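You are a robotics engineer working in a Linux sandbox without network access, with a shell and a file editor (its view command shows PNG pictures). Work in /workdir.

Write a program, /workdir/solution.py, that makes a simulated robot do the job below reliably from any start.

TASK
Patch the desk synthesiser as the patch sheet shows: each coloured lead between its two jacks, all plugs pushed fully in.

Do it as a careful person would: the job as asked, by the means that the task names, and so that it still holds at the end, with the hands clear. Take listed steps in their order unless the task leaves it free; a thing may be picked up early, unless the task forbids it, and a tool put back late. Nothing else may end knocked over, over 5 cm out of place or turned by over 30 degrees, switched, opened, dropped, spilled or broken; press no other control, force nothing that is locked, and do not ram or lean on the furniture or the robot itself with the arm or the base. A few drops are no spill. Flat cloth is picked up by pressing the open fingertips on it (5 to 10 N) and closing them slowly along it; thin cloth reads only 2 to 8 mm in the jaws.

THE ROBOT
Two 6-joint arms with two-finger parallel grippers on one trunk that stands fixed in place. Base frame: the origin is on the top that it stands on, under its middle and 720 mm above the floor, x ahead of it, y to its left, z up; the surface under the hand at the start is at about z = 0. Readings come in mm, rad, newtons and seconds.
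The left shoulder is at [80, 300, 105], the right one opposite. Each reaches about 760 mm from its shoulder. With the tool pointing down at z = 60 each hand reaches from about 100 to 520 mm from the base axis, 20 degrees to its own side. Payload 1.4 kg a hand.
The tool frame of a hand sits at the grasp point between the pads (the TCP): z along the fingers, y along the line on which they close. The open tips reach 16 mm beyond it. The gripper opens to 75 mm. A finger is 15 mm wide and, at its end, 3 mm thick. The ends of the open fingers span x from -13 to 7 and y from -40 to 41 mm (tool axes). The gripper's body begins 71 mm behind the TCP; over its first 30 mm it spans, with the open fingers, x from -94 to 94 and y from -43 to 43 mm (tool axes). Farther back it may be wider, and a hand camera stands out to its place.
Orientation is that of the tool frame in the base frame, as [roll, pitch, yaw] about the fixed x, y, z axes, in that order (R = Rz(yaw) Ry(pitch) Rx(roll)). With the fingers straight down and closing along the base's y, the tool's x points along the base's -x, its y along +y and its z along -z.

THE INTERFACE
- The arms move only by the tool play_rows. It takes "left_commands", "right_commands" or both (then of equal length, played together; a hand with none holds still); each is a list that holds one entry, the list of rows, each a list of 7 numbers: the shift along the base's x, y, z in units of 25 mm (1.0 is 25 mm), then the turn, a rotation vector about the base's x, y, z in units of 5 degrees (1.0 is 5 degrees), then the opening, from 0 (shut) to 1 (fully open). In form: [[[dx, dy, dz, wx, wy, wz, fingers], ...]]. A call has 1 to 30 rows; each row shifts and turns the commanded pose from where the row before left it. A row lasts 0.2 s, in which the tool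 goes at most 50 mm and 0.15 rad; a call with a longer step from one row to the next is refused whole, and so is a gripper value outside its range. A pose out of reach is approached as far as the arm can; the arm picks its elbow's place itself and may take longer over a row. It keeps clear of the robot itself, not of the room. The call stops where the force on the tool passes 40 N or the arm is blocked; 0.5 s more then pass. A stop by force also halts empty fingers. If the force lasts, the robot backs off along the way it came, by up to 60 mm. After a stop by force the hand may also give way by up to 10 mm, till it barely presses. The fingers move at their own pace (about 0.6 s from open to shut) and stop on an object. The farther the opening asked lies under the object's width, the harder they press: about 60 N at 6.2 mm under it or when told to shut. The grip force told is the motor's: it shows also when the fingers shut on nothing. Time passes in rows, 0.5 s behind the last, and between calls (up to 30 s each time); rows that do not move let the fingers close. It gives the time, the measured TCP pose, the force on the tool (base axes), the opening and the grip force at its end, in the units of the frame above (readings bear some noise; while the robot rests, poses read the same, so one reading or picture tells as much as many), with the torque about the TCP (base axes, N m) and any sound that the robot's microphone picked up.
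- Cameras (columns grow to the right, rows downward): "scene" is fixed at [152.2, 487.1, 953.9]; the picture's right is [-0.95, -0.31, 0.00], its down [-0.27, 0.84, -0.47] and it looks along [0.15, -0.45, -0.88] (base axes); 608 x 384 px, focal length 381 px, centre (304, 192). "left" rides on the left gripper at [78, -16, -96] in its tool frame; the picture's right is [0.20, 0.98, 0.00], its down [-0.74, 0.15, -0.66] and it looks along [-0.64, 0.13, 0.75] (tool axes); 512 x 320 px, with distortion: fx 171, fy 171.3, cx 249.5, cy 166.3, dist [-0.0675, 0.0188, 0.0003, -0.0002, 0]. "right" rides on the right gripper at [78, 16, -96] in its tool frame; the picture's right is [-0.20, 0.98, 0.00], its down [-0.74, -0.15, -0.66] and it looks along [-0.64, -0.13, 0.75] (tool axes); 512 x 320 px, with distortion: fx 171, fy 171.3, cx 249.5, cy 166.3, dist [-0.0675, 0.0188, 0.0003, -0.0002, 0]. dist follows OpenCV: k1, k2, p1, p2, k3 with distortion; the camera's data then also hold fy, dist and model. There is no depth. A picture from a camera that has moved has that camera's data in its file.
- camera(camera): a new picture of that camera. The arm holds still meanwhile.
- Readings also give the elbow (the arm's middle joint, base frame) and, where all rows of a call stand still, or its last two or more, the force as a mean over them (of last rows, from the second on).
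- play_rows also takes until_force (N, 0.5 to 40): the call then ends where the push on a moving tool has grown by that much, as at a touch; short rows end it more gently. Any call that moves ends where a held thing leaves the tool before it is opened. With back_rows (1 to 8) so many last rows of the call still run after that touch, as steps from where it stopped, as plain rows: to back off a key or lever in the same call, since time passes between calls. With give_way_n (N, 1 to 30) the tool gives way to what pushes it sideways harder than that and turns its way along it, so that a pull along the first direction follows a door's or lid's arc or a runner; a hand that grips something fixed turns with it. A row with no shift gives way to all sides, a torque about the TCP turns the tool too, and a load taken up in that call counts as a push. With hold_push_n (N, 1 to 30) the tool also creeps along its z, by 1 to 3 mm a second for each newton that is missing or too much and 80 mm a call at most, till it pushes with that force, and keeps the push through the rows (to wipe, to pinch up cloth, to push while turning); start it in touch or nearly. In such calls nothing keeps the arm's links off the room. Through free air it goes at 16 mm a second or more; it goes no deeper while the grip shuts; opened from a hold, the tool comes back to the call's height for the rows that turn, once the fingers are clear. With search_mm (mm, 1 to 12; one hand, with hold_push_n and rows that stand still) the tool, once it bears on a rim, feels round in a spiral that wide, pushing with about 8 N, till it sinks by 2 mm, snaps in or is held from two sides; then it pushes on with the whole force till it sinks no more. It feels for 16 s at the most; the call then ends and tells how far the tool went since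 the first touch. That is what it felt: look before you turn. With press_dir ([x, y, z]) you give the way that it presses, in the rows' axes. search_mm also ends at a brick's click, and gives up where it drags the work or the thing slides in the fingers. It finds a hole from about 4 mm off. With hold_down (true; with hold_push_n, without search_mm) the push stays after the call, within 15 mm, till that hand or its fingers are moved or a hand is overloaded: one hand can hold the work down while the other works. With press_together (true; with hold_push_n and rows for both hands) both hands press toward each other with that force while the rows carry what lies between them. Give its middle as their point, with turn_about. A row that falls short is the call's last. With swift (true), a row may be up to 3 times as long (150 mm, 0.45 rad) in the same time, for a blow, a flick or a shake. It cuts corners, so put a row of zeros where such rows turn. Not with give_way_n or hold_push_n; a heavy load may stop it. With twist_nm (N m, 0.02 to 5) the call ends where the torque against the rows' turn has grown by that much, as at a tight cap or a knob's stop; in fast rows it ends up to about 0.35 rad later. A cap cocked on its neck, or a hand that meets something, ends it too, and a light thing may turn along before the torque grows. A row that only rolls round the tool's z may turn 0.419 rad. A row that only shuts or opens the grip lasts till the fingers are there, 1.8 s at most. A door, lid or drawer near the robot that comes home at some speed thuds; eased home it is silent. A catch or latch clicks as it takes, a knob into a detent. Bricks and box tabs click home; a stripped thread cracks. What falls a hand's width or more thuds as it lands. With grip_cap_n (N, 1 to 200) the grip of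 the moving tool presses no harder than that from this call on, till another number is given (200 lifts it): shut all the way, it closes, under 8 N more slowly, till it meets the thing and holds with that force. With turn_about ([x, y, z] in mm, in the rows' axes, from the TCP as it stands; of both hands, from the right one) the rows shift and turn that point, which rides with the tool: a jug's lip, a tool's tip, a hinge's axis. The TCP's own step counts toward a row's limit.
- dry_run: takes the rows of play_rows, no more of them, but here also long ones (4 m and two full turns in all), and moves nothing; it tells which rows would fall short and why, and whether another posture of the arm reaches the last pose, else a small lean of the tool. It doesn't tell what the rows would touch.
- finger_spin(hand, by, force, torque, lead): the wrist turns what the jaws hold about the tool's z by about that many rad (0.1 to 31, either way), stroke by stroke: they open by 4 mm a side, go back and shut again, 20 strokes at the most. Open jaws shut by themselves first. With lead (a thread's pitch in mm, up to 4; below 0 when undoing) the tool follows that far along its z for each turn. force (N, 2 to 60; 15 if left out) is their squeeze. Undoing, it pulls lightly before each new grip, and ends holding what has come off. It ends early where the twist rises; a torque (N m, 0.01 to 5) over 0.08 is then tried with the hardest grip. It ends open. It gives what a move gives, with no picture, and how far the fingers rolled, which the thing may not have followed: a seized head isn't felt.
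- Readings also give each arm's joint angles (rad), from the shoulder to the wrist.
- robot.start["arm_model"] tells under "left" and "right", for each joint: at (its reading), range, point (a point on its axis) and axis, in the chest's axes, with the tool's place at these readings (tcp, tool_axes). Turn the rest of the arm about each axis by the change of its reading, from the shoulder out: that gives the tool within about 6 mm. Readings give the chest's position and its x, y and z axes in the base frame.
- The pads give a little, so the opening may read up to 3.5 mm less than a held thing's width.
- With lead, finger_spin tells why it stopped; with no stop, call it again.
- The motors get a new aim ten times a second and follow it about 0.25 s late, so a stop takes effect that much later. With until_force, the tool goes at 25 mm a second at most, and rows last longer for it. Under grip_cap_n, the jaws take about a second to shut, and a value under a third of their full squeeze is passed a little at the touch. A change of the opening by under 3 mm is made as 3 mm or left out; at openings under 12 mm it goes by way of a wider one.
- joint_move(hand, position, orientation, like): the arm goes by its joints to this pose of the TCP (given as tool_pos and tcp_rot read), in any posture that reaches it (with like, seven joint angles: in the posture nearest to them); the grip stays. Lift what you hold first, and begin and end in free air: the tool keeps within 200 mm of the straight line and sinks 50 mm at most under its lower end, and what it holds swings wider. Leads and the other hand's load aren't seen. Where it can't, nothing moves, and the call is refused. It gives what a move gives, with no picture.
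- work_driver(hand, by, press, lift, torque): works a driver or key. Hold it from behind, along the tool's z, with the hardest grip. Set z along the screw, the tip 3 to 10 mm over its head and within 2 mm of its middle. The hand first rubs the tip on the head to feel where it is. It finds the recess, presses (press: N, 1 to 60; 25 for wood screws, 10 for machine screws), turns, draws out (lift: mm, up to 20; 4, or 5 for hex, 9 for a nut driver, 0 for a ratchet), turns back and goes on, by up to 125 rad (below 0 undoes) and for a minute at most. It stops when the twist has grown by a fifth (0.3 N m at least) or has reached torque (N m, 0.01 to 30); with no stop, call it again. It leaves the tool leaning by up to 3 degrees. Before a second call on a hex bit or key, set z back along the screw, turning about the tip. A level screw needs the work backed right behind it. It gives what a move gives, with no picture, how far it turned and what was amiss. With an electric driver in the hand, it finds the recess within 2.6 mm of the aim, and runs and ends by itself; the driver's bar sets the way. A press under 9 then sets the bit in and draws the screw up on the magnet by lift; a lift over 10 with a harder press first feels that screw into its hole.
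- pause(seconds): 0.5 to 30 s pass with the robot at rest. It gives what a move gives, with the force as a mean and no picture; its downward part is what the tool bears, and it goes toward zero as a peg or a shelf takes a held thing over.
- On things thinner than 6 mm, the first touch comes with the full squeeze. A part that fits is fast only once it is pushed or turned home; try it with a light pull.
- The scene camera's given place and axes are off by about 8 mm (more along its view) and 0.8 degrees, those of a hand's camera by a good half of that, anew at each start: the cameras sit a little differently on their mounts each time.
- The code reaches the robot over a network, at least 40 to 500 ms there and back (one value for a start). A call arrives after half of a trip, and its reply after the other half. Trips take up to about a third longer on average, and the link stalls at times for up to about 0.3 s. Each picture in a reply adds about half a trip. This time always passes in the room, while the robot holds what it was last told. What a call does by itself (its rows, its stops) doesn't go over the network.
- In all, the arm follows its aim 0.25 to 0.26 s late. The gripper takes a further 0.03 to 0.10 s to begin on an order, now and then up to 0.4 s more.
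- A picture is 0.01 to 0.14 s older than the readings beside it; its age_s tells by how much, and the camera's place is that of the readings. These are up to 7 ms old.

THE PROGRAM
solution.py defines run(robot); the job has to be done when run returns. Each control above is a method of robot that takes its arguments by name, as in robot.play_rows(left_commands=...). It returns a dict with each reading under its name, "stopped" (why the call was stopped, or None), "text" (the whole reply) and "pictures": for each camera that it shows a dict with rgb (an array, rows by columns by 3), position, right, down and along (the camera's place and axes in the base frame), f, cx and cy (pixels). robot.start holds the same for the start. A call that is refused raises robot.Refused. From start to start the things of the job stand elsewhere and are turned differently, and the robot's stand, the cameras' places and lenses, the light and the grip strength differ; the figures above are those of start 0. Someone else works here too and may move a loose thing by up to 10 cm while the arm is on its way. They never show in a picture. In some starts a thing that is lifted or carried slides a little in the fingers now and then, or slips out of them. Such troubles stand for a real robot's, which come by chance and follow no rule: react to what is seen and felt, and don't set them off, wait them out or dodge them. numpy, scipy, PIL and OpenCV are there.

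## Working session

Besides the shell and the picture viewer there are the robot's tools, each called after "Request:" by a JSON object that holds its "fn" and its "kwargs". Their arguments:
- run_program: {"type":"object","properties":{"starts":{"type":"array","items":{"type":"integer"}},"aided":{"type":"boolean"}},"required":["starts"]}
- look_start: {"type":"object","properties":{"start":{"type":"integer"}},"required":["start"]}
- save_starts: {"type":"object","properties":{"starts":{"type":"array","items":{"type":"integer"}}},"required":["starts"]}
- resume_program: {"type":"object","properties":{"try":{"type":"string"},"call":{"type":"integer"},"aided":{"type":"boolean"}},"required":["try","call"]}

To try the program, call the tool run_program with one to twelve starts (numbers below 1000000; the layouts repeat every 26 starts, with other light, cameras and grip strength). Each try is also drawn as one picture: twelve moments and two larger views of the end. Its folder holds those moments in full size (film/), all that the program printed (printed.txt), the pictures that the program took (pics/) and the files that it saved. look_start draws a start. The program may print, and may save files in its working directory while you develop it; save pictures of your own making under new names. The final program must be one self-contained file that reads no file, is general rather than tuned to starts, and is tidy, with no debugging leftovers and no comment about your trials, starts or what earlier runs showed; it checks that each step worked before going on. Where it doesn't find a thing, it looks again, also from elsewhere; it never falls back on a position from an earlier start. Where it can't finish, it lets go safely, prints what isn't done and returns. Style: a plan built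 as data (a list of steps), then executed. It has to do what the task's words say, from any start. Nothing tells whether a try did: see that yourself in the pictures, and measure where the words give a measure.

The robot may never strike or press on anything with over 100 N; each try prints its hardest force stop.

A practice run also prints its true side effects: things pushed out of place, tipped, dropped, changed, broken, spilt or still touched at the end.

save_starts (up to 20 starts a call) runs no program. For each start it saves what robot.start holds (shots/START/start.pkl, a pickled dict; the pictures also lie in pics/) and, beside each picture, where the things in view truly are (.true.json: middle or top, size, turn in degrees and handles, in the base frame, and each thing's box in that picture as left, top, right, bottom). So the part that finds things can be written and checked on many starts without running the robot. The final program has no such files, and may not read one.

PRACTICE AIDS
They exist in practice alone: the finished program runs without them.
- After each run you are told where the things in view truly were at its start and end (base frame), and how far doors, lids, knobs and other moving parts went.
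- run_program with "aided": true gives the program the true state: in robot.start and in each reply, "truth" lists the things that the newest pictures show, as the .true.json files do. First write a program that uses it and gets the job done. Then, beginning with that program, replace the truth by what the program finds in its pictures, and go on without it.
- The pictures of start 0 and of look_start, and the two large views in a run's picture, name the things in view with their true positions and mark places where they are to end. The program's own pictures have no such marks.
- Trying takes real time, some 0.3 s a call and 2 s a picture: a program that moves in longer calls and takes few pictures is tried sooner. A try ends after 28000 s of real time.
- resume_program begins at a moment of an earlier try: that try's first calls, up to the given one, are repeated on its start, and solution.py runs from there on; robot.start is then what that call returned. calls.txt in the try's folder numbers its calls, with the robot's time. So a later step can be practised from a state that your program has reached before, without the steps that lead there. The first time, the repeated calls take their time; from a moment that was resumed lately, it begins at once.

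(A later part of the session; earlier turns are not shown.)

```bash
cd /workdir; cat src/60_arm.py src/70_bench.py
```

```text
# ---------------------------------------------------------------- moving an arm

class Trouble(Exception):
    """A step did not work."""


# What the readings may be off by (mm, rad).
ERROR_SPREAD = np.r_[0.012, 0.015, 0.015, 0.05, 0.05, 0.05,  # each joint's zero
                     [0.004] * 3, [0.01] * 3,                # its sag per N m
                     4, 4, 7, [0.008] * 3,                   # the camera's place on the hand
                     10, 4, 3, 0.008, 0.015, 0.001,          # the arm's foot
                     3, 2, 3]                                # the hand's place on the wrist

Sighting = namedtuple("Sighting", "view joints camera")


class Arm:
    """One arm with its hand and camera. Poses are true poses, as far as the calibration knows them."""

    def __init__(self, robot, side):
        start = robot.start
        self.robot, self.side = robot, side
        self.outward = 1 if side == "left" else -1
        self.chain = Chain(start["arm_model"][side], pose(np.array(start["chest axes"]).T, start["chest position"]))
        self.errors = np.zeros(len(ERROR_SPREAD))
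        self.tips, self.fits = [], []
        self.take(start)
        self.aim, self.slack = self.reading, np.eye(4)
        self.fingers = min(self.opening, FULL_OPENING)
        self.told_mount = inverse(self.reading) @ View(start["pictures"][side]).told

    def take(self, reply):
        side = self.side
        self.reading = pose(Rotation.from_euler("xyz", reply[f"{side}_tcp_rot"]).as_matrix(), reply[f"{side}_tool_pos"])
        self.joints = self.joints_at(self.reading, np.array(reply[f"{side}_joint angles"])[self.chain.used])
        self.opening, self.clock = reply[f"{side}_opening"], reply["clock"]
        self.force = np.array(reply[f"{side}_wrist_force"], float)

    def joints_at(self, reading, guess):
        joints = self.chain.solve(reading, guess)
        return guess if joints is None else joints

    def joint_errors(self, joints):
        return self.errors[:6] + self.errors[6:12] * self.chain.weight(joints)

    def true_pose(self, joints):
        return self.foot @ self.chain.forward(joints + self.joint_errors(joints)) @ pose(None, self.errors[24:])

    @property
    def foot(self):
        return pose(None, self.chain.points[0]) @ nudge(self.errors[18:24]) @ pose(None, -self.chain.points[0])

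    @property
    def mount(self):
        return self.told_mount @ nudge(self.errors[12:18])

    @property
    def holds_plug(self):
        return 9 < self.opening < 13

    @property
    def tool(self):
        return self.true_pose(self.joints)

    def joints_for(self, goal):
        """The joint readings at which the tool truly has the given pose, or None."""
        guess = self.chain.rest.copy()
        bearing = heading_of(carry(goal, (0, 0, -130)) - self.chain.points[0])
        guess[0], guess[5] = math.radians(-bearing), math.radians(wrap(bearing + 90 - heading_of(goal[:3, 1])))
        joints = self.chain.solve(inverse(self.foot) @ goal @ pose(None, -self.errors[24:]), guess)
        return None if joints is None else joints - self.joint_errors(joints - self.joint_errors(joints))

    def foot_distances(self, point):
        """How far (mm) a point is from the upright axis of this arm's foot, and from that of its twin."""
        x, y, _ = self.chain.points[0]
        return np.hypot(point[0] - x, point[1] - np.array([y, -y]))

    def reaches(self, *goals):
        """Whether the poses leave room in the joints, and between the hand and the arms' feet or the trunk."""
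        for goal in goals:
            camera, tcp = carry(goal, [self.told_mount[:3, 3], (0, 0, 0)])
            at_foot = any(point[2] < self.chain.points[0][2] + above and np.any(self.foot_distances(point) < gaps)
                          for point, above, gaps in ((camera, 135, (104, 66)), (tcp, 40, (122, 122))))
            if at_foot or math.hypot(*camera[:2]) < 110 or self.chain.room(self.joints_for(goal)) < 0.1:
                return False
        return True

    def reading_for(self, goal):
        joints = self.joints_for(goal)
        if self.chain.room(joints) < 0:
            raise Trouble(f"the {self.side} hand can't reach {np.round(goal[:3, 3])}")
        return self.chain.forward(joints)

    def play(self, aims):
        """Leads the commanded pose through the given ones, a row each. Gives the sounds heard."""
        heard = ""
        for first in range(0, len(aims), 30):
            path = [self.aim] + aims[first:first + 30]
            rows = [[*((aim[:3, 3] - last[:3, 3]) / 25).tolist(), *(np.degrees(turn_between(last, aim)) / 5).tolist(),
                     float(self.fingers / FULL_OPENING)] for last, aim in zip(path, path[1:])]
            try:
                reply = self.robot.play_rows(**{f"{self.side}_commands": [rows]})
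            except self.robot.Refused as refusal:
                raise Trouble(f"a move of the {self.side} arm was refused: {refusal}") from refusal
            self.take(reply)
            stop = reply["stopped"] or next((key for key in reply if "out of reach" in key), None)
            if stop:
                self.take(self.robot.pause(seconds=1.0))
                self.aim = self.reading
                raise Trouble(f"the {self.side} arm was stopped: {stop}")
            self.aim = path[-1]
            heard += str(reply.get("heard") or "")
        return heard

    def lead_through(self, aims, step):
        """Plays straight stretches from aim to aim, at the given length (mm) a row."""
        path = [self.aim]
        for aim in aims:
            last = path[-1]
            shift, turn = aim[:3, 3] - last[:3, 3], turn_between(last, aim)
            count = max(1, math.ceil(np.linalg.norm(shift) / step), math.ceil(np.linalg.norm(turn) / 0.12))
            path += [pose(cv2.Rodrigues(turn * part)[0] @ last[:3, :3], last[:3, 3] + shift * part)
                     for part in np.arange(1, count + 1) / count]
        return self.play(path[1:] + path[-1:] * 2)

    def travel(self, *goals, step=35):
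        """Goes through free air by way of the given poses. Wide turns go the way round that the joints allow."""
        aims, joints = [self.aim], self.joints
        for goal in goals:
            aim, joints, before = self.reading_for(goal), self.joints_for(goal), joints
            if np.linalg.norm(turn_between(aims[-1], aim)) > 1.2:
                aims.append(pose(self.chain.forward((before + joints) / 2)[:3, :3], (aims[-1] + aim)[:3, 3] / 2))
            aims.append(aim)
        self.lead_through(aims[1:], step)
        if apart(self.aim, self.reading) > 22:
            self.relax()
            raise Trouble(f"the {self.side} arm fell short of {np.round(goals[-1][:3, 3])}")

    def relax(self):
        """Takes the command back to where the hand is, so that it presses on nothing."""
        if apart(self.aim, self.reading) > 15:
            self.lead_through([self.reading], 10)
        if apart(self.aim, self.reading) > 15:
            self.aim = self.reading

    def shift(self, goal, step=8):
        """Moves the command by what the tool lacks to the goal."""
        self.lead_through([self.reading_for(goal) @ inverse(self.reading) @ self.aim], step)

    def pressing(self, goal, force, at):
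        """The command, beyond the goal, at which the soft joints rest at the goal and put a force through a point."""
        joints = self.joints_for(goal)
        if joints is None:
            raise Trouble(f"the {self.side} hand can't press there")
        return self.chain.forward(joints + self.chain.torques(joints, force, at) / JOINT_STIFFNESS) @ self.slack

    def note_slack(self):
        """Remembers how far the hand rests from its command, so that pressing starts without a jump."""
        self.slack = inverse(self.reading) @ self.aim
        return self.slack

    def grip(self, opening):
        self.fingers = opening
        self.play([self.aim] * 2)

    def look(self):
        view = View(self.robot.camera(camera=self.side)["pictures"][self.side])
        return Sighting(view, self.joints, self.tool @ self.mount)


def calibrate(arms, panel):
    """Fits the arms' errors to their views of the panel and of their fingertips.

    Gives the panel's pose and the largest misfit of a view (in units of its expected scatter).
    """
    scatter = np.diag(np.repeat([0.7, 0.004], 3) ** 2)
    views = [(arm, joints, inverse(fit.camera),
              np.linalg.inv(np.linalg.cholesky(np.linalg.inv(fit.information + np.eye(6) * 1e-4) + scatter)))
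             for arm in arms for joints, fit in arm.fits]
    spread = np.r_[100, 100, 0.3, np.tile(ERROR_SPREAD, len(arms))]

    def placed(values):
        return panel @ nudge([values[0], values[1], 0, 0, 0, values[2]])

    def misfit(scaled):
        values = scaled * spread
        for arm, errors in zip(arms, np.split(values[3:], len(arms))):
            arm.errors = errors
        to_panel = inverse(placed(values))
        parts = [whiten @ twist_of(seen @ to_panel @ arm.true_pose(joints) @ arm.mount)
                 for arm, joints, seen, whiten in views]
        for arm in arms:
            for view, point, pixel in arm.tips:
                off = (view.project(carry(inverse(arm.mount), point)) - pixel) / 0.4
                parts.append(off / (1 + off @ off / 9) ** 0.4)
        return np.concatenate(parts + [scaled])

    best = least_squares(misfit, np.r_[0, 0, 0, np.concatenate([arm.errors for arm in arms])] / spread,
                         method="lm", ftol=1e-3).x
    worst = np.linalg.norm(misfit(best)[:6 * len(views)].reshape(-1, 6), axis=1).max(initial=0)
    return placed(best * spread), worst
# ---------------------------------------------------------------- getting to know the bench

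@lru_cache(None)
def hand_points(opening):
    """Points on and between the fingers, on the gripper's body and on the camera (tool frame)."""
    fingers = [(x, side * (opening / 2 + 3 + 9 * part), 16 - 76 * part) for part in np.linspace(0, 1, 7)
               for x in np.linspace(-4 - 46 * part, 7 + 20 * part, 3) for side in (1, 0, -1)]
    body = [(x, y, z) for x in (-70, -20, 30) for y in (-43, 0, 43) for z in (-64, -105)]
    camera = [(x, y, -100) for x in (60, 92) for y in (-26, 0, 26)]
    return np.array(fingers + body + camera)


def box_distance(points, low, high):
    beyond = np.maximum(np.array(low) - points, points - np.array(high))
    return np.linalg.norm(np.maximum(beyond, 0), axis=-1) + np.minimum(beyond.max(-1), 0)


def way_aside(arm):
    return [hand_pose(x, arm.outward * y, z, arm.outward * heading, 35)
            for x, y, z, heading in ((320, 330, 200, 0), (280, 470, 260, 40), (170, 550, 300, 70))]


class Bench:
    """The two arms, where the synthesiser and the sheet stand, and what the sheet asks for."""

    def __init__(self, robot):
        self.arms = [Arm(robot, side) for side in ("left", "right")]
        self.panel = pose(None, (335, 0, 0))
        self.sheet = None
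        self.patch = {}
        self.seated = {}    # jack: the colour thought to be in it
        self.high_views = []
        self.busy = None

    def case_distance(self, points):
        return box_distance(carry(inverse(self.panel), points), (-2, -CASE_HALF_WIDTH, -50),
                            (CASE_DEPTH, CASE_HALF_WIDTH, CASE_HEIGHT))

    def sideways(self, place):
        """How far (mm) a place is to either side of the panel's middle."""
        return abs(carry(inverse(self.panel), place[:3, 3])[1])

    def before_panel(self, place):
        x, y, _ = carry(inverse(self.panel), place[:3, 3])
        return -140 < x < 0 and abs(y) < CASE_HALF_WIDTH + 30

    def room_at(self, points):
        """How far (mm) the points stay from the synthesiser and the sheet."""
        sheet = usual_sheet(self.panel) if self.sheet is None else self.sheet
        return min(self.case_distance(points).min(),
                   box_distance(carry(inverse(sheet), points), (-5, -215, -220), (150, 215, 115)).min())

    def clearance(self, tool, opening):
        """How far (mm) the hand stays from the synthesiser, the plugs in it and the sheet."""
        points = carry(tool, hand_points(opening))
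        local = carry(inverse(self.panel), points)
        return min([self.room_at(points)]
                   + [box_distance(local - jack_point(jack), (-35, -5, -50), (0, 5, 6)).min() for jack in self.seated])

    def rise(self, arm, height):
        """Lifts the hand. It turns and draws toward the middle of its reach only as far as the joints need."""
        tool = arm.tool
        if tool[2, 3] < height - 10:
            heading = heading_of(tool[:3, 1]) - 90
            turned = [at_height(tool, height)] + [hand_pose(*tool[:2, 3], height, heading * part, 28) for part in (1, 0.5, 0)]
            inward = unit((340 - tool[0, 3], arm.outward * 300 - tool[1, 3], 0))
            choices = [moved(choice, pull * inward) for pull in (0, 20, 50, 120) for choice in turned]
            arm.travel(next((choice for choice in choices if arm.reaches(choice)), choices[-1]))

    def park(self, arm):
        """Swings an arm aside, so far that the other hand has room beside its foot."""
        if apart(arm.tool, way_aside(arm)[-1]) > 40:
            self.rise(arm, 130)
            arm.travel(*way_aside(arm))

    def use(self, arm):
        """Gets the other arm out of the way, and this one out of its parking place."""
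        self.park(next(other for other in self.arms if other is not arm))
        if apart(arm.tool, way_aside(arm)[-1]) < 40:
            arm.travel(*way_aside(arm)[-2::-1])
        self.busy = arm

    def measure_fingers(self, arm):
        """Looks at the fingertips against the wall, which tells how the camera sits on the hand."""
        self.use(arm)
        for opening, y, z, heading in ((75, 260, 290, -5), (45, 190, 290, -10), (75, 300, 330, 0), (60, 200, 340, 10)):
            arm.fingers = opening
            arm.travel(hand_pose(390, arm.outward * y, z, arm.outward * heading, 76))
            sighting = arm.look()
            note('tips',opening=arm.opening)
            self.high_views.append((arm, sighting))
            for side in (1, -1):
                pixel = find_fingertip(sighting.view, arm.told_mount, side, arm.opening)
                if pixel is not None:
                    arm.tips.append((sighting.view, fingertip(side, arm.opening), pixel))
            if len(arm.tips) >= 4:
                return
        raise Trouble(f"the {arm.side} fingertips don't show")

    def find_panel(self, arm):
        """Searches for the panel from well above and before it. Gives the sighting and the fit."""
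        for x, y, heading in ((240, 110, 0), (220, 20, 0), (270, 170, -15), (190, 110, 0)):
            arm.travel(hand_pose(x, arm.outward * y, 140, arm.outward * heading, 45))
            sighting = arm.look()
            fit = search_print(PANEL, sighting.view, sighting.camera, self.panel, 120, 20, 9)
            if fit:
                return sighting, fit
        raise Trouble("the synthesiser's panel wasn't found")

    def measure_arm(self, arm):
        """Looks at the panel from several sides and learns from that how the arm's readings are off."""
        self.use(arm)
        arm.fingers, arm.fits, out = 30, [], arm.outward
        sighting, fit = self.find_panel(arm)
        views = [(-60, out * 150, 90, 0, 28), (-70, out * 220, 110, -out * 30, 28), (-70, out * 60, 110, out * 22, 22),
                 (-60, -out * 30, 80, 0, 35), (-100, out * 100, 110, 0, 40), (-50, out * 90, 120, -out * 15, 30)]
        while True:
            if fit:
                arm.fits.append((sighting.joints, fit))
                note('cal',fit=tuple(fit))
                self.panel, misfit = calibrate(self.arms, self.panel)
                dbg(arm.side,'cal',fit.support,misfit,twist_of(self.panel)*[1,1,1,57.3,57.3,57.3])
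                if misfit > 7:
                    raise Trouble("the views of the panel disagree")
            goals = [self.panel @ hand_pose(*view) for view in views]
            usable = [index for index, goal in enumerate(goals) if arm.reaches(goal)]
            if len(arm.fits) == 5 or not usable:
                break
            arm.travel(goals[usable[0]])
            del views[usable[0]]
            sighting = arm.look()
            fit = search_print(PANEL, sighting.view, sighting.camera, self.panel, 16, 4, 3)
        if len(arm.fits) < 3:
            raise Trouble(f"the {arm.side} camera saw the panel too seldom")

    def read_sheet(self):
        """Reads the diagram from the views taken so far, then from more places until they agree."""
        readings = []
        places = [(arm, hand_pose(x, arm.outward * y, z, -arm.outward * heading, 70))
                  for x, y, z, heading in ((20, 150, 290, 12), (0, 30, 300, 0), (60, 240, 300, 30), (-50, 100, 250, 5))
                  for arm in self.arms]
        views = list(self.high_views)
        while views or places:
            if views:
                arm, sighting = views.pop(0)
            else:
                arm, place = places.pop(0)
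                if not arm.reaches(self.panel @ place):
                    continue
                self.use(arm)
                self.rise(arm, 150)
                arm.travel(self.panel @ place)
                sighting = arm.look()
            camera = arm.true_pose(sighting.joints) @ arm.mount
            if self.sheet is None:
                fit = search_print(SHEET, sighting.view, camera, usual_sheet(self.panel), 130, 12, 0)
            else:
                fit = search_print(SHEET, sighting.view, camera, self.sheet, 12, 0, 0)
            self.sheet = camera @ inverse(fit.camera) if fit else None
            if fit:
                readings.append(read_diagram(sighting.view, fit.camera))
                dbg('sheet',fit.support,''.join((x or '?')[0] for x in readings[-1]))
                self.patch = agreed_patch(readings)
                if self.patch:
                    return
        raise Trouble("the patch sheet couldn't be read")

    def sight_panel(self, arm):
        """A picture and the panel's pose as this hand sees it from here. Follows a synthesiser that was moved."""
        sighting = arm.look()
        for reach, turn, least_support in ((5, 0, 0.28), (25, 8, 0.28), (120, 20, 0.3), (5, 0, 0.15)):
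            fit = search_print(PANEL, sighting.view, sighting.camera, self.panel, reach, turn, 0, least_support)
            if fit:
                seen = sighting.camera @ inverse(fit.camera)
                note('panel',fit=tuple(fit),camera=sighting.camera)
                if fit.support<0.33 or reach>5: dbg('panel weak',fit.support,reach)
                if apart(seen, self.panel) > 10 or np.linalg.norm(turn_between(seen, self.panel)) > 0.05:
                    dbg('panel moved',twist_of(inverse(self.panel)@seen),fit.support)
                    self.panel = on_desk(seen)
                return sighting, seen
        raise Trouble("the panel doesn't show")
```

```bash
cd /workdir; cat src/75_insertion.py; sed -n 1,330p src/80_job.py
```

```text
# ---------------------------------------------------------------- a held plug at its jack

PIN_LENGTH, STAND_OFF = 14.0, 12.0
LIGHT_PUSH, LAST_PUSH = 9.0, 13.0
FLEX = 0.3  # mm per N by which the hand gives way unread


def jack_place(jack, depth, roll=0, aside=(0, 0)):
    """The place, in the panel frame, of a plug whose tip is so deep in a jack."""
    return nudge([*(jack_point(jack) + (depth - PLUG_TIP, *aside)), math.radians(roll), 0, 0])


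def likeliest_hole(misses):
    """Where to aim next (mm to the left and up), given where the tip was aimed and came to rest in each miss."""
    steps = np.arange(-7, 7.1, 0.5)
    spots = np.stack(np.meshgrid(steps, steps, indexing="ij"), -1)
    odds = (1 + np.sum((spots / (1.4, 2.2)) ** 2, -1)) ** -2
    for miss in misses:
        for spot, doubt in zip(miss, (0.4, 0.08)):
            odds *= doubt + (1 - doubt) * ramp(np.linalg.norm(spots - spot, axis=-1), 1.2, 2.4)
    return spots[np.unravel_index(blur(odds, 2.4).argmax(), odds.shape)]


class Insertion:
    """Aims and pushes a held plug. Depths are those of the pin's tip, counted from the panel's face."""

    def __init__(self, arm, held, jack, roll, panel):
        self.arm, self.held, self.jack, self.roll, self.panel = arm, held, jack, roll, panel
        self.aside = np.zeros(2)
        self.force, self.free_slack = 0, np.eye(4)
        self.misses = []

    def tip(self, panel=None):
        to_panel = inverse(self.panel if panel is None else panel)
        return carry(to_panel @ self.arm.tool @ self.held, (PLUG_TIP, 0, 0)) - jack_point(self.jack)

    def goal(self, depth):
        return self.panel @ jack_place(self.jack, depth, self.roll, self.aside) @ inverse(self.held)

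    def clear_of(self, tool):
        """The hand's pose with the open fingers drawn off the plug."""
        return moved(tool, (self.panel @ jack_place(self.jack, 0, self.roll))[:3, :3] @ (-6, 0, 25))

    def press(self, *stages, downward=0.0):
        """Goes through stages of depth (mm) and push (N), a share of it downward. Tells whether a snap was heard."""
        mouth, way = carry(self.panel, jack_point(self.jack)), self.panel[:3, :3] @ (1, 0, -downward)
        self.force = stages[-1][1]
        heard = self.arm.lead_through([self.arm.pressing(self.goal(depth), force * way, mouth) for depth, force in stages], 10)
        dbg('press',np.array(max(stages,key=lambda s:abs(s[1]))),self.tip(),self.arm.force,heard)
        return "snap" in heard

    def steer(self, aside):
        """Steers the pin to the panel in short steps. Tells whether it got there without being stopped early."""
        self.aside, self.force = aside, 0
        for depth in (-9, -6, -3, 0.5, 1.5, 1.5):
            tip = self.tip()
            if depth < 1 or tip[0] < -0.5 or math.dist(tip[1:], aside) > 1.2:
                self.arm.shift(self.goal(depth))
                dbg('aimed',depth,aside,self.tip())
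                if depth == -6:
                    self.free_slack = self.arm.note_slack()
                if depth > 1 and self.tip()[0] < -1.2:
                    return False
        return True

    def poke(self):
        """Pushes the pin on from the panel's face. Tells whether it snapped home."""
        self.arm.note_slack()
        return self.press((4, 2), (9, 11), *[(15, 16)] * 3, (12, LIGHT_PUSH))

    def push(self, force):
        depth = self.tip()[0]
        return self.press(*[(depth + 2, force)] * 3, (depth, LIGHT_PUSH), downward=0.2)

    def push_home(self, *forces, snapped=False):
        """Pushes harder and harder until the plug snaps or the synthesiser gives way; after a snap, on to the stop."""
        for force in forces:
            if not snapped and self.tip()[0] < PIN_LENGTH + FLEX * LIGHT_PUSH + 6:
                snapped = self.push(force)
        if snapped:
            self.push(LAST_PUSH)
        return snapped

    def pull_out(self):
        """Pulls harder and harder until the plug is out. Tells whether it came."""
        for force in (8, 12, 16):
            depth = self.tip()[0]
            self.press(*[(depth - 4, -force)] * 2, (depth - 4, -4))
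            if self.tip()[0] < 3:
                self.press((-STAND_OFF, 0))
                return True
        return False

    def ease(self, *depths):
        """Takes the force off without moving the plug, then draws back to the given depths."""
        self.press((self.tip()[0] - FLEX * self.force, 0), *((depth, 0) for depth in depths))

    def back_off(self, panel):
        """After a miss. The tip on the panel tells where along the line of sight the plug sits in the fingers."""
        sight = self.held[:3, 3] - self.arm.mount[:3, 3]
        inward = (inverse(panel) @ self.arm.tool)[0, :3]
        tip = self.tip(panel)
        self.held = moved(self.held, -(tip[0] + 0.5) * sight / (inward @ sight))
        self.misses.append(np.array([self.aside, tip[1:]]) + (self.tip(panel) - tip)[1:])
        self.arm.slack = self.free_slack
        self.ease(-11)
# ---------------------------------------------------------------- handling the leads

# For each lean of the fingers (degrees), how far (mm) the plug's middle lies ahead of the TCP.
# The first two keep the fingers off the panel when the plug is home; with the others it is only moved elsewhere.
GRIP_AHEAD = {28: 8.0, 21: 9.5, 12: 3.5, 2: 0.5}
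LEAN, INSERTING_LEANS = 28, (28, 21)
PANEL_OPENING = 24.0
HOVER, CARRY_HEIGHT = 55.0, 105.0
SURE_SCORE = 0.8
POKES = 6
SLIDING_WAY = np.array([1, 0, 0.22])  # how a plug mostly shifts in the fingers, in its own frame
WORK_HALF_WIDTH = 400.0              # farther from the panel's middle, other things may stand on the desk
CORD_BEND, CORD_SPAN = 150.0, 300.0  # from a plug to the bend of its cord, and to its other plug at the most
CORD_REACH = 420.0                   # from a plug in its jack, along the slack cord, to the other plug at the most
AWKWARD = 7.0                        # the cost of a grasp from which on it may be better to drag the plug by its cord
TIME_LIMIT = 3000.0

HOME_WITHIN = (1.0, 1.6, 2.6)           # how far (mm) a plug may seem to stand out: at first and after each further push
UNSNAPPED = 6.0                         # how far it stands out where it rests before the snap
GLARE = {"yellow": 0.4, "orange": 0.5}  # by so much a bright plug seems to stand out farther than it does

Grasp = namedtuple("Grasp", "arm flipped lean roll askew opening", defaults=(0, 0, GRIP_OPENING))
Choice = namedtuple("Choice", "cost plug grasp jack", defaults=(None, None, None))
Drag = namedtuple("Drag", "cost plug stretch grasp shift", defaults=(None, None, None, None))


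def cheapest(options, surcharge, best):
    """The option that costs least with its surcharge, or the best so far. Surcharges are only worked out as needed."""
    for option in sorted(options, key=lambda option: option.cost):
        if option.cost < best.cost:
            cost = option.cost + surcharge(option, best.cost - option.cost)
            if cost < best.cost:
                best = option._replace(cost=cost)
    return best


def lowest_tip(tool, opening):
    return carry(tool, [fingertip(side, opening) for side in (1, -1)])[:, 2].min()


def grasp_pose(plug, grasp):
    """The hand's pose with its fingertips on the desk, either side of a lying plug or stretch of cord."""
    ahead = 0 if grasp.flipped else GRIP_AHEAD[grasp.lean]
    tool = pose(hand_axes(180 * grasp.flipped + grasp.askew, grasp.lean), (-ahead, 0, 0))
    tool = at_height(tool, -PLUG_RADIUS - lowest_tip(tool, 0))
    tool = plug.place @ nudge([0, plug.aside, 0, math.radians(grasp.roll), 0, 0]) @ tool
    return moved(tool, (0, 0, -lowest_tip(tool, grasp.opening)))


def usual_hold(lean=LEAN):
    """The place of a plug in the tool frame when all has gone as planned."""
    return inverse(grasp_pose(Plug(None, lying(0, 0, 0)), Grasp(None, False, lean))) @ lying(0, 0, 0)


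def between_fingers(held):
    """A plug's place in the tool frame once the flat pads have lined it up."""
    axis = unit(held[:3, 0] * (1, 0, 1))
    across = np.array([0.0, np.sign(held[1, 1]), 0.0])
    return pose(np.column_stack([axis, across, np.cross(axis, across)]), held[:3, 3] * (1, 0, 1))


def alike(plug, other):
    return apart(plug.place, other.place) < 15 and plug.place[:3, 0] @ other.place[:3, 0] > 0.9


def off_centre(view, point):
    """How far (mm) a point on the desk is from the middle of what an arm sees from a pose."""
    return math.dist(carry(view[1], (-20, 0, 100)), point)


def trailing(drag, stiffness=1.0):
    """Where a dragged plug comes to rest: behind the hand on a limp cord, carried sideways more on a stiff one."""
    start, held_at = drag.plug.place[:3, 3], drag.stretch.place[:3, 3]
    point, span = start, math.dist(start, held_at)
    for hand in held_at + np.outer(np.linspace(0, 1, 9), drag.shift):
        point = hand + min(span, math.dist(point, hand)) * unit(point - hand)
    point = point + stiffness * min(45 / span, 0.7) * (start + drag.shift - point)
    return lying(*point[:2], heading_of(point - held_at - drag.shift))


class Job(Bench):
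    """Finds the plugs, and takes them to their jacks."""

    def __init__(self, robot):
        super().__init__(robot)
        self.loose = []     # the plugs seen on the desk
        self.tried = []     # places and grasps of earlier picks
        self.poked = {}     # jack: the colour that was last aimed at it
        self.firm = set()   # jacks whose plug snapped, or went no farther
        self.home = {}      # jack: how far its plug seemed to stand out when it was found to be fully in
        self.drags, self.pushes = Counter(), Counter()
        self.troubled = False

    @property
    def late(self):
        return max(arm.clock for arm in self.arms) > TIME_LIMIT

    # Finding plugs.

    def viewpoints(self):
        """Poses that show the desk: round the synthesiser, and last toward the other arm's foot."""
        spots = ((-10, 320, 0), (110, 330, 0), (-80, 130, 0), (-90, 300, 35), (-170, 130, 0), (20, 360, 40), (-150, 220, -40))
        for arm in self.arms:
            for frame, x, y, heading in [(self.panel, *spot) for spot in spots] + [(np.eye(4), 220, -60, -95)]:
                for lean, height in ((10, 140), (22, 140), (30, 120)):
                    goal = frame @ hand_pose(x, arm.outward * y, height, arm.outward * heading, lean)
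                    if arm.reaches(goal) and self.clearance(goal, FULL_OPENING) > 20:
                        yield arm, goal
                        break

    def is_loose(self, plug, eye):
        """False for what only seems a loose plug: one in its jack, or something on the case or out of its cord's reach."""
        sight, tether = unit(plug.place[:3, 3] - eye), self.tether(plug.colour)
        for jack, colour in self.seated.items():
            offset = (self.panel @ jack_place(jack, PIN_LENGTH))[:3, 3] - eye
            if colour == plug.colour and np.linalg.norm(np.cross(offset, sight)) < 14:
                return False
        return (self.room_at(np.linspace(plug.place[:3, 3], eye, 40)) > -2
                and (tether is None or math.dist(tether, plug.place[:3, 3]) < CORD_REACH + 60))

    def loose_count(self, colour):
        return 2 - list(self.seated.values()).count(colour)

    def sure_plugs(self, colour):
        return [plug for plug in self.loose if plug.colour == colour and plug.score > SURE_SCORE]

    def doubt_plugs(self):
        """Keeps the places of the loose plugs only as hints of where to look."""
        self.loose = [plug._replace(score=0) for plug in self.loose]

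    def spot_plugs(self, arm, colours, reach=300):
        """Looks from where the hand is, and updates what is known of the loose plugs. Gives the picture and its plugs.

        Far out, among other things, a plug has to show more clearly.
        """
        sighting = arm.look()
        picture = PlugPicture(sighting)
        found = [plug._replace(score=plug.score - 0.08 * (self.sideways(plug.place) > WORK_HALF_WIDTH))
                 for plug in picture.find(colours, arm.tool[:3, 3], reach) if self.is_loose(plug, picture.eye)]
        note('plugs',found=[tuple(p) for p in found],camera=sighting.camera,panel=self.panel,seated=dict(self.seated))
        dbg(arm.side,'sees',*['%s%.2f/%.2f%+d(%d,%d,%d)'%(p.colour[0],p.score,p.clutter,p.aside,*p.place[:2,3],heading_of(p.place[:3,0])) for p in found])
        for colour in colours:
            fresh = [plug for plug in found if plug.colour == colour and plug.score > SURE_SCORE]
            older = [plug for plug in self.loose if plug.colour == colour
                     and all(apart(plug.place, other.place) > 20 for other in fresh)]
            self.loose = [plug for plug in self.loose if plug.colour != colour] + (fresh + older)[:self.loose_count(colour)]
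        return picture, found

    def viewpoints_near(self, point):
        return sorted(self.viewpoints(), key=lambda view: off_centre(view, point))

    def visit(self, arm, goal):
        self.use(arm)
        self.rise(arm, CARRY_HEIGHT)
        arm.fingers = FULL_OPENING
        arm.travel(goal)

    def survey(self):
        """Looks over the desk until both plugs of every colour are known."""
        viewpoints = list(self.viewpoints())
        per_arm = [[view for view in viewpoints if view[0] is arm] for arm in self.arms[::-1]]
        for arm, goal in [view for start in (0, 2) for views in per_arm for view in views[start:start + 2]]:
            if all(sum(plug.colour == colour for plug in self.loose) == 2 for colour in self.patch):
                return
            self.visit(arm, goal)
            self.spot_plugs(arm, self.patch)

    def search(self, colour, jack):
        """Looks for the loose plugs of a colour: where one was last seen, then toward the panel, where cords pull them.

        An unclear one counts only near the synthesiser, and only after two views have agreed on it or all have failed.
        """
        self.doubt_plugs()
        last = next((plug.place for plug in self.loose if plug.colour == colour), self.panel @ jack_place(jack, -60))[:3, 3]
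        front = carry(self.panel, (-90, np.clip(carry(inverse(self.panel), last)[1], -140, 140), 0))
        views, unclear = list(self.viewpoints()), []
        for count in range(len(views)):
            views.sort(key=lambda view: off_centre(view, last + min(count / 3, 1) * (front - last)))
            arm, goal = views.pop(0)
            self.visit(arm, goal)
            _, found = self.spot_plugs(arm, [colour])
            clear = self.sure_plugs(colour)
            found = [plug for plug in found if plug.score <= SURE_SCORE and self.sideways(plug.place) < WORK_HALF_WIDTH
                     and not any(overlap(plug, other) for other in clear)]
            agreed = [plug for plug in found if any(alike(plug, other) for other in unclear) and not self.grasps_tried(plug)]
            if len(clear + agreed) >= (self.loose_count(colour) if count < 4 else 1):
                return clear + agreed
            unclear += found
        if not unclear:
            raise Trouble(f"no {colour} plug was found")
        return unclear

    # Choosing how to take a plug.

    def jack_roll(self, arm, jack, lean=LEAN):
        """The least roll with which the hand can put a plug into the jack, or None."""
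        for roll in (0, 10, -10, 20, -20, 30, -30):
            goals = [self.panel @ jack_place(jack, depth, roll) @ inverse(usual_hold(lean))
                     for depth in (-STAND_OFF, PIN_LENGTH + 25)]
            if arm.reaches(*goals, at_height(goals[0], CARRY_HEIGHT)):
                return roll
        return None

    def jack_for(self, arm, jack):
        """Where an arm takes a plug: to its jack, else to a spare one for the other arm to take over, else None."""
        if self.jack_roll(arm, jack) is not None:
            return jack
        taken = set(self.seated).union(*self.patch.values())
        spares = sorted(set(range(len(JACK_NAMES))) - taken, key=lambda spare: abs(spare - jack))
        return next((spare for spare in spares if all(self.jack_roll(other, spare) is not None for other in self.arms)), None)

    def grasp_gap(self, plug, grasp):
        """How far (mm) the hand stays from other things in a grasp. Minus infinity rules the grasp out."""
        poses = [moved(grasp_pose(plug, grasp), (0, 0, up)) for up in (0, HOVER)]
        gap = min(self.clearance(tool, grasp.opening) for tool in poses)
        return gap if gap > 3 and grasp.arm.reaches(*poses) else -math.inf

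    def crowding(self, choice, _):
        return min(self.grasp_gap(choice.plug, choice.grasp) - 12, 0) ** 2 / 36

    def grasps_tried(self, plug):
        return [grasp for place, grasp in self.tried if apart(place, plug.place) < 15]

    def targets(self, jack):
        """For each arm and lean with which a plug can go straight into a jack: that jack, and what it costs."""
        targets = {}
        for arm, lean in product(self.arms, INSERTING_LEANS):
            target = self.jack_for(arm, jack)
            roll = None if target is None else self.jack_roll(arm, target, lean)
            if roll is not None:
                targets[arm, False, lean] = target, abs(roll) / 25 + 3 * (target != jack) + 0.5 * (lean != LEAN)
        return targets

    def cord_gap(self, plug):
        """How far (mm) a cord that runs straight on behind its plug stays from the case."""
        return self.case_distance(carry(plug.place, np.outer(np.arange(60, 210, 10), (-1, 0, 0)))).min()

    def choose(self, plugs, targets, limit=math.inf):
        """The plug and the grasp that promise the least trouble.

        The plug nearer to the case goes first, since it would be dragged against the case, or its cord under a corner.
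        """
        inner = min(plugs, key=lambda plug: self.case_distance(plug.place[:3, 3]))
        priority = 0.6 + 2 * (1 - ramp(abs(self.cord_gap(inner)), 10, 20))
        options = []
        for plug in plugs:
            earlier = self.grasps_tried(plug)
            own = 10 * plug.clutter + 20 * max(SURE_SCORE - plug.score, 0) + 2 * len(earlier) + priority * (plug is not inner)
            for arm, flipped, lean, roll in product(self.arms, (False, True), GRIP_AHEAD, (0, 12, -12, 24, -24)):
                grasp = Grasp(arm, flipped, lean, roll)
                target, onward = targets.get((arm, flipped, lean), (None, 4))
                cost = (own + onward + earlier.count(grasp) + (roll / 18) ** 2 + 2 * flipped + (LEAN - lean) / 20
                        - arm.outward * plug.place[1, 3] / 1000)
                options.append(Choice(cost, plug, grasp, target))
        return cheapest(options, self.crowding, Choice(limit))

    # Picking up and laying down.

    def hover(self, plug, grasp):
        """Brings the open hand above a plug or stretch of cord, ready for a grasp."""
        arm, goal = grasp.arm, moved(grasp_pose(plug, grasp), (0, 0, HOVER))
        self.tried.append((plug.place, grasp))
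        self.use(arm)
        self.rise(arm, CARRY_HEIGHT)
        arm.fingers = grasp.opening
        arm.travel(*[each for each in (at_height(goal, CARRY_HEIGHT), goal) if arm.reaches(each)])

    def touch_down(self, arm, goal):
        """Lowers the hand until the desk stops it."""
        arm.shift(moved(goal, (0, 0, 13)))
        if arm.tool[2, 3] - goal[2, 3] < 26:
            arm.note_slack()
            for deeper, lag in ((0, 7), (7, 4), (12, 4)):
                arm.lead_through([arm.reading_for(moved(goal, (0, 0, -deeper))) @ arm.slack], 5)
                if arm.tool[2, 3] - goal[2, 3] + deeper > lag:
                    break
        dbg('touch',lowest_tip(arm.tool,arm.opening),arm.force)
        if lowest_tip(arm.tool, arm.opening) > 6.5:
            raise Trouble(f"something is in the {arm.side} fingers' way")

    def close_on(self, plug, grasp):
        """Sets the fingertips on the desk either side of a plug or cord and closes them. Gives the desk's height there."""
        arm, goal = grasp.arm, grasp_pose(plug, grasp)
        self.touch_down(arm, goal)
        if np.any(np.abs((arm.tool[:3, 3] - goal[:3, 3]) @ plug.place[:3, :2]) > (3, 4)):
            arm.shift(moved(arm.tool, (0, 0, 10)))
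            self.touch_down(arm, goal)
        desk = np.clip(lowest_tip(arm.tool, arm.opening), -2, 2)
        dbg('down',(arm.tool[:3, 3] - goal[:3, 3]) @ plug.place[:3, :3],desk)
        if abs(grasp.roll) > 15:  # the lower fingertip leaves the desk as it closes
            arm.grip(min(17, grasp.opening))
            arm.lead_through([moved(arm.aim, (0, 0, -4))], 5)
        arm.grip(0)
        return desk

    def forget(self, plug):
        """Drops a plug from those known to lie on the desk."""
        self.loose = [other for other in self.loose if other.colour != plug.colour or apart(other.place, plug.place) > 9]

    def pick(self, plug, grasp):
        """Takes a plug off the desk. Gives its place in the tool frame, or None if it doesn't lie as thought."""
        arm = grasp.arm
        self.hover(plug, grasp)
        picture, found = self.spot_plugs(arm, [plug.colour], 130)
        near = min((other for other in found if alike(plug, other)), default=None,
                   key=lambda other: other.clutter - other.score)
        if near is None:
            self.forget(plug)
        if near is None or near.clutter > max(plug.clutter + 0.2, 0.5) or self.grasp_gap(near, grasp) < 0:
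            return None
        height = self.close_on(near, grasp) + 1  # the closing pads lift the plug a little
        self.forget(near)
        self.doubt_plugs()
        if not arm.holds_plug:
            raise Trouble(f"the fingers closed to {arm.opening} mm, not on the {plug.colour} plug")
        sight = near.place[:3, 3] - picture.eye
        return between_fingers(inverse(arm.tool) @ moved(near.place, sight * height / sight[2]))

    def choose_stretch(self, arm, plug, stretches):
        """The stretch of a plug's cord that an arm grips best, with the grasp."""
        options = []
        for stretch in stretches:
            own = 8 * stretch.clutter + apart(stretch.place, plug.place) / 70 + len(self.grasps_tried(stretch))
            options += [Choice(own + lean / 30 + abs(roll) / 20 + abs(askew) / 35, stretch,
                               Grasp(arm, flipped, lean, roll, askew, CORD_OPENING + abs(askew) / 4))
                        for flipped, lean, roll, askew in product((False, True), GRIP_AHEAD, (0, 20, -20), (0, 25, -25, 50, -50))]
        return cheapest(options, self.crowding, Choice(9))

    def plan_drag(self, plugs, targets, picture, limit):
        """Where to grip a plug's cord and which way to drag it, so that the plug ends where it is easy to take."""
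```

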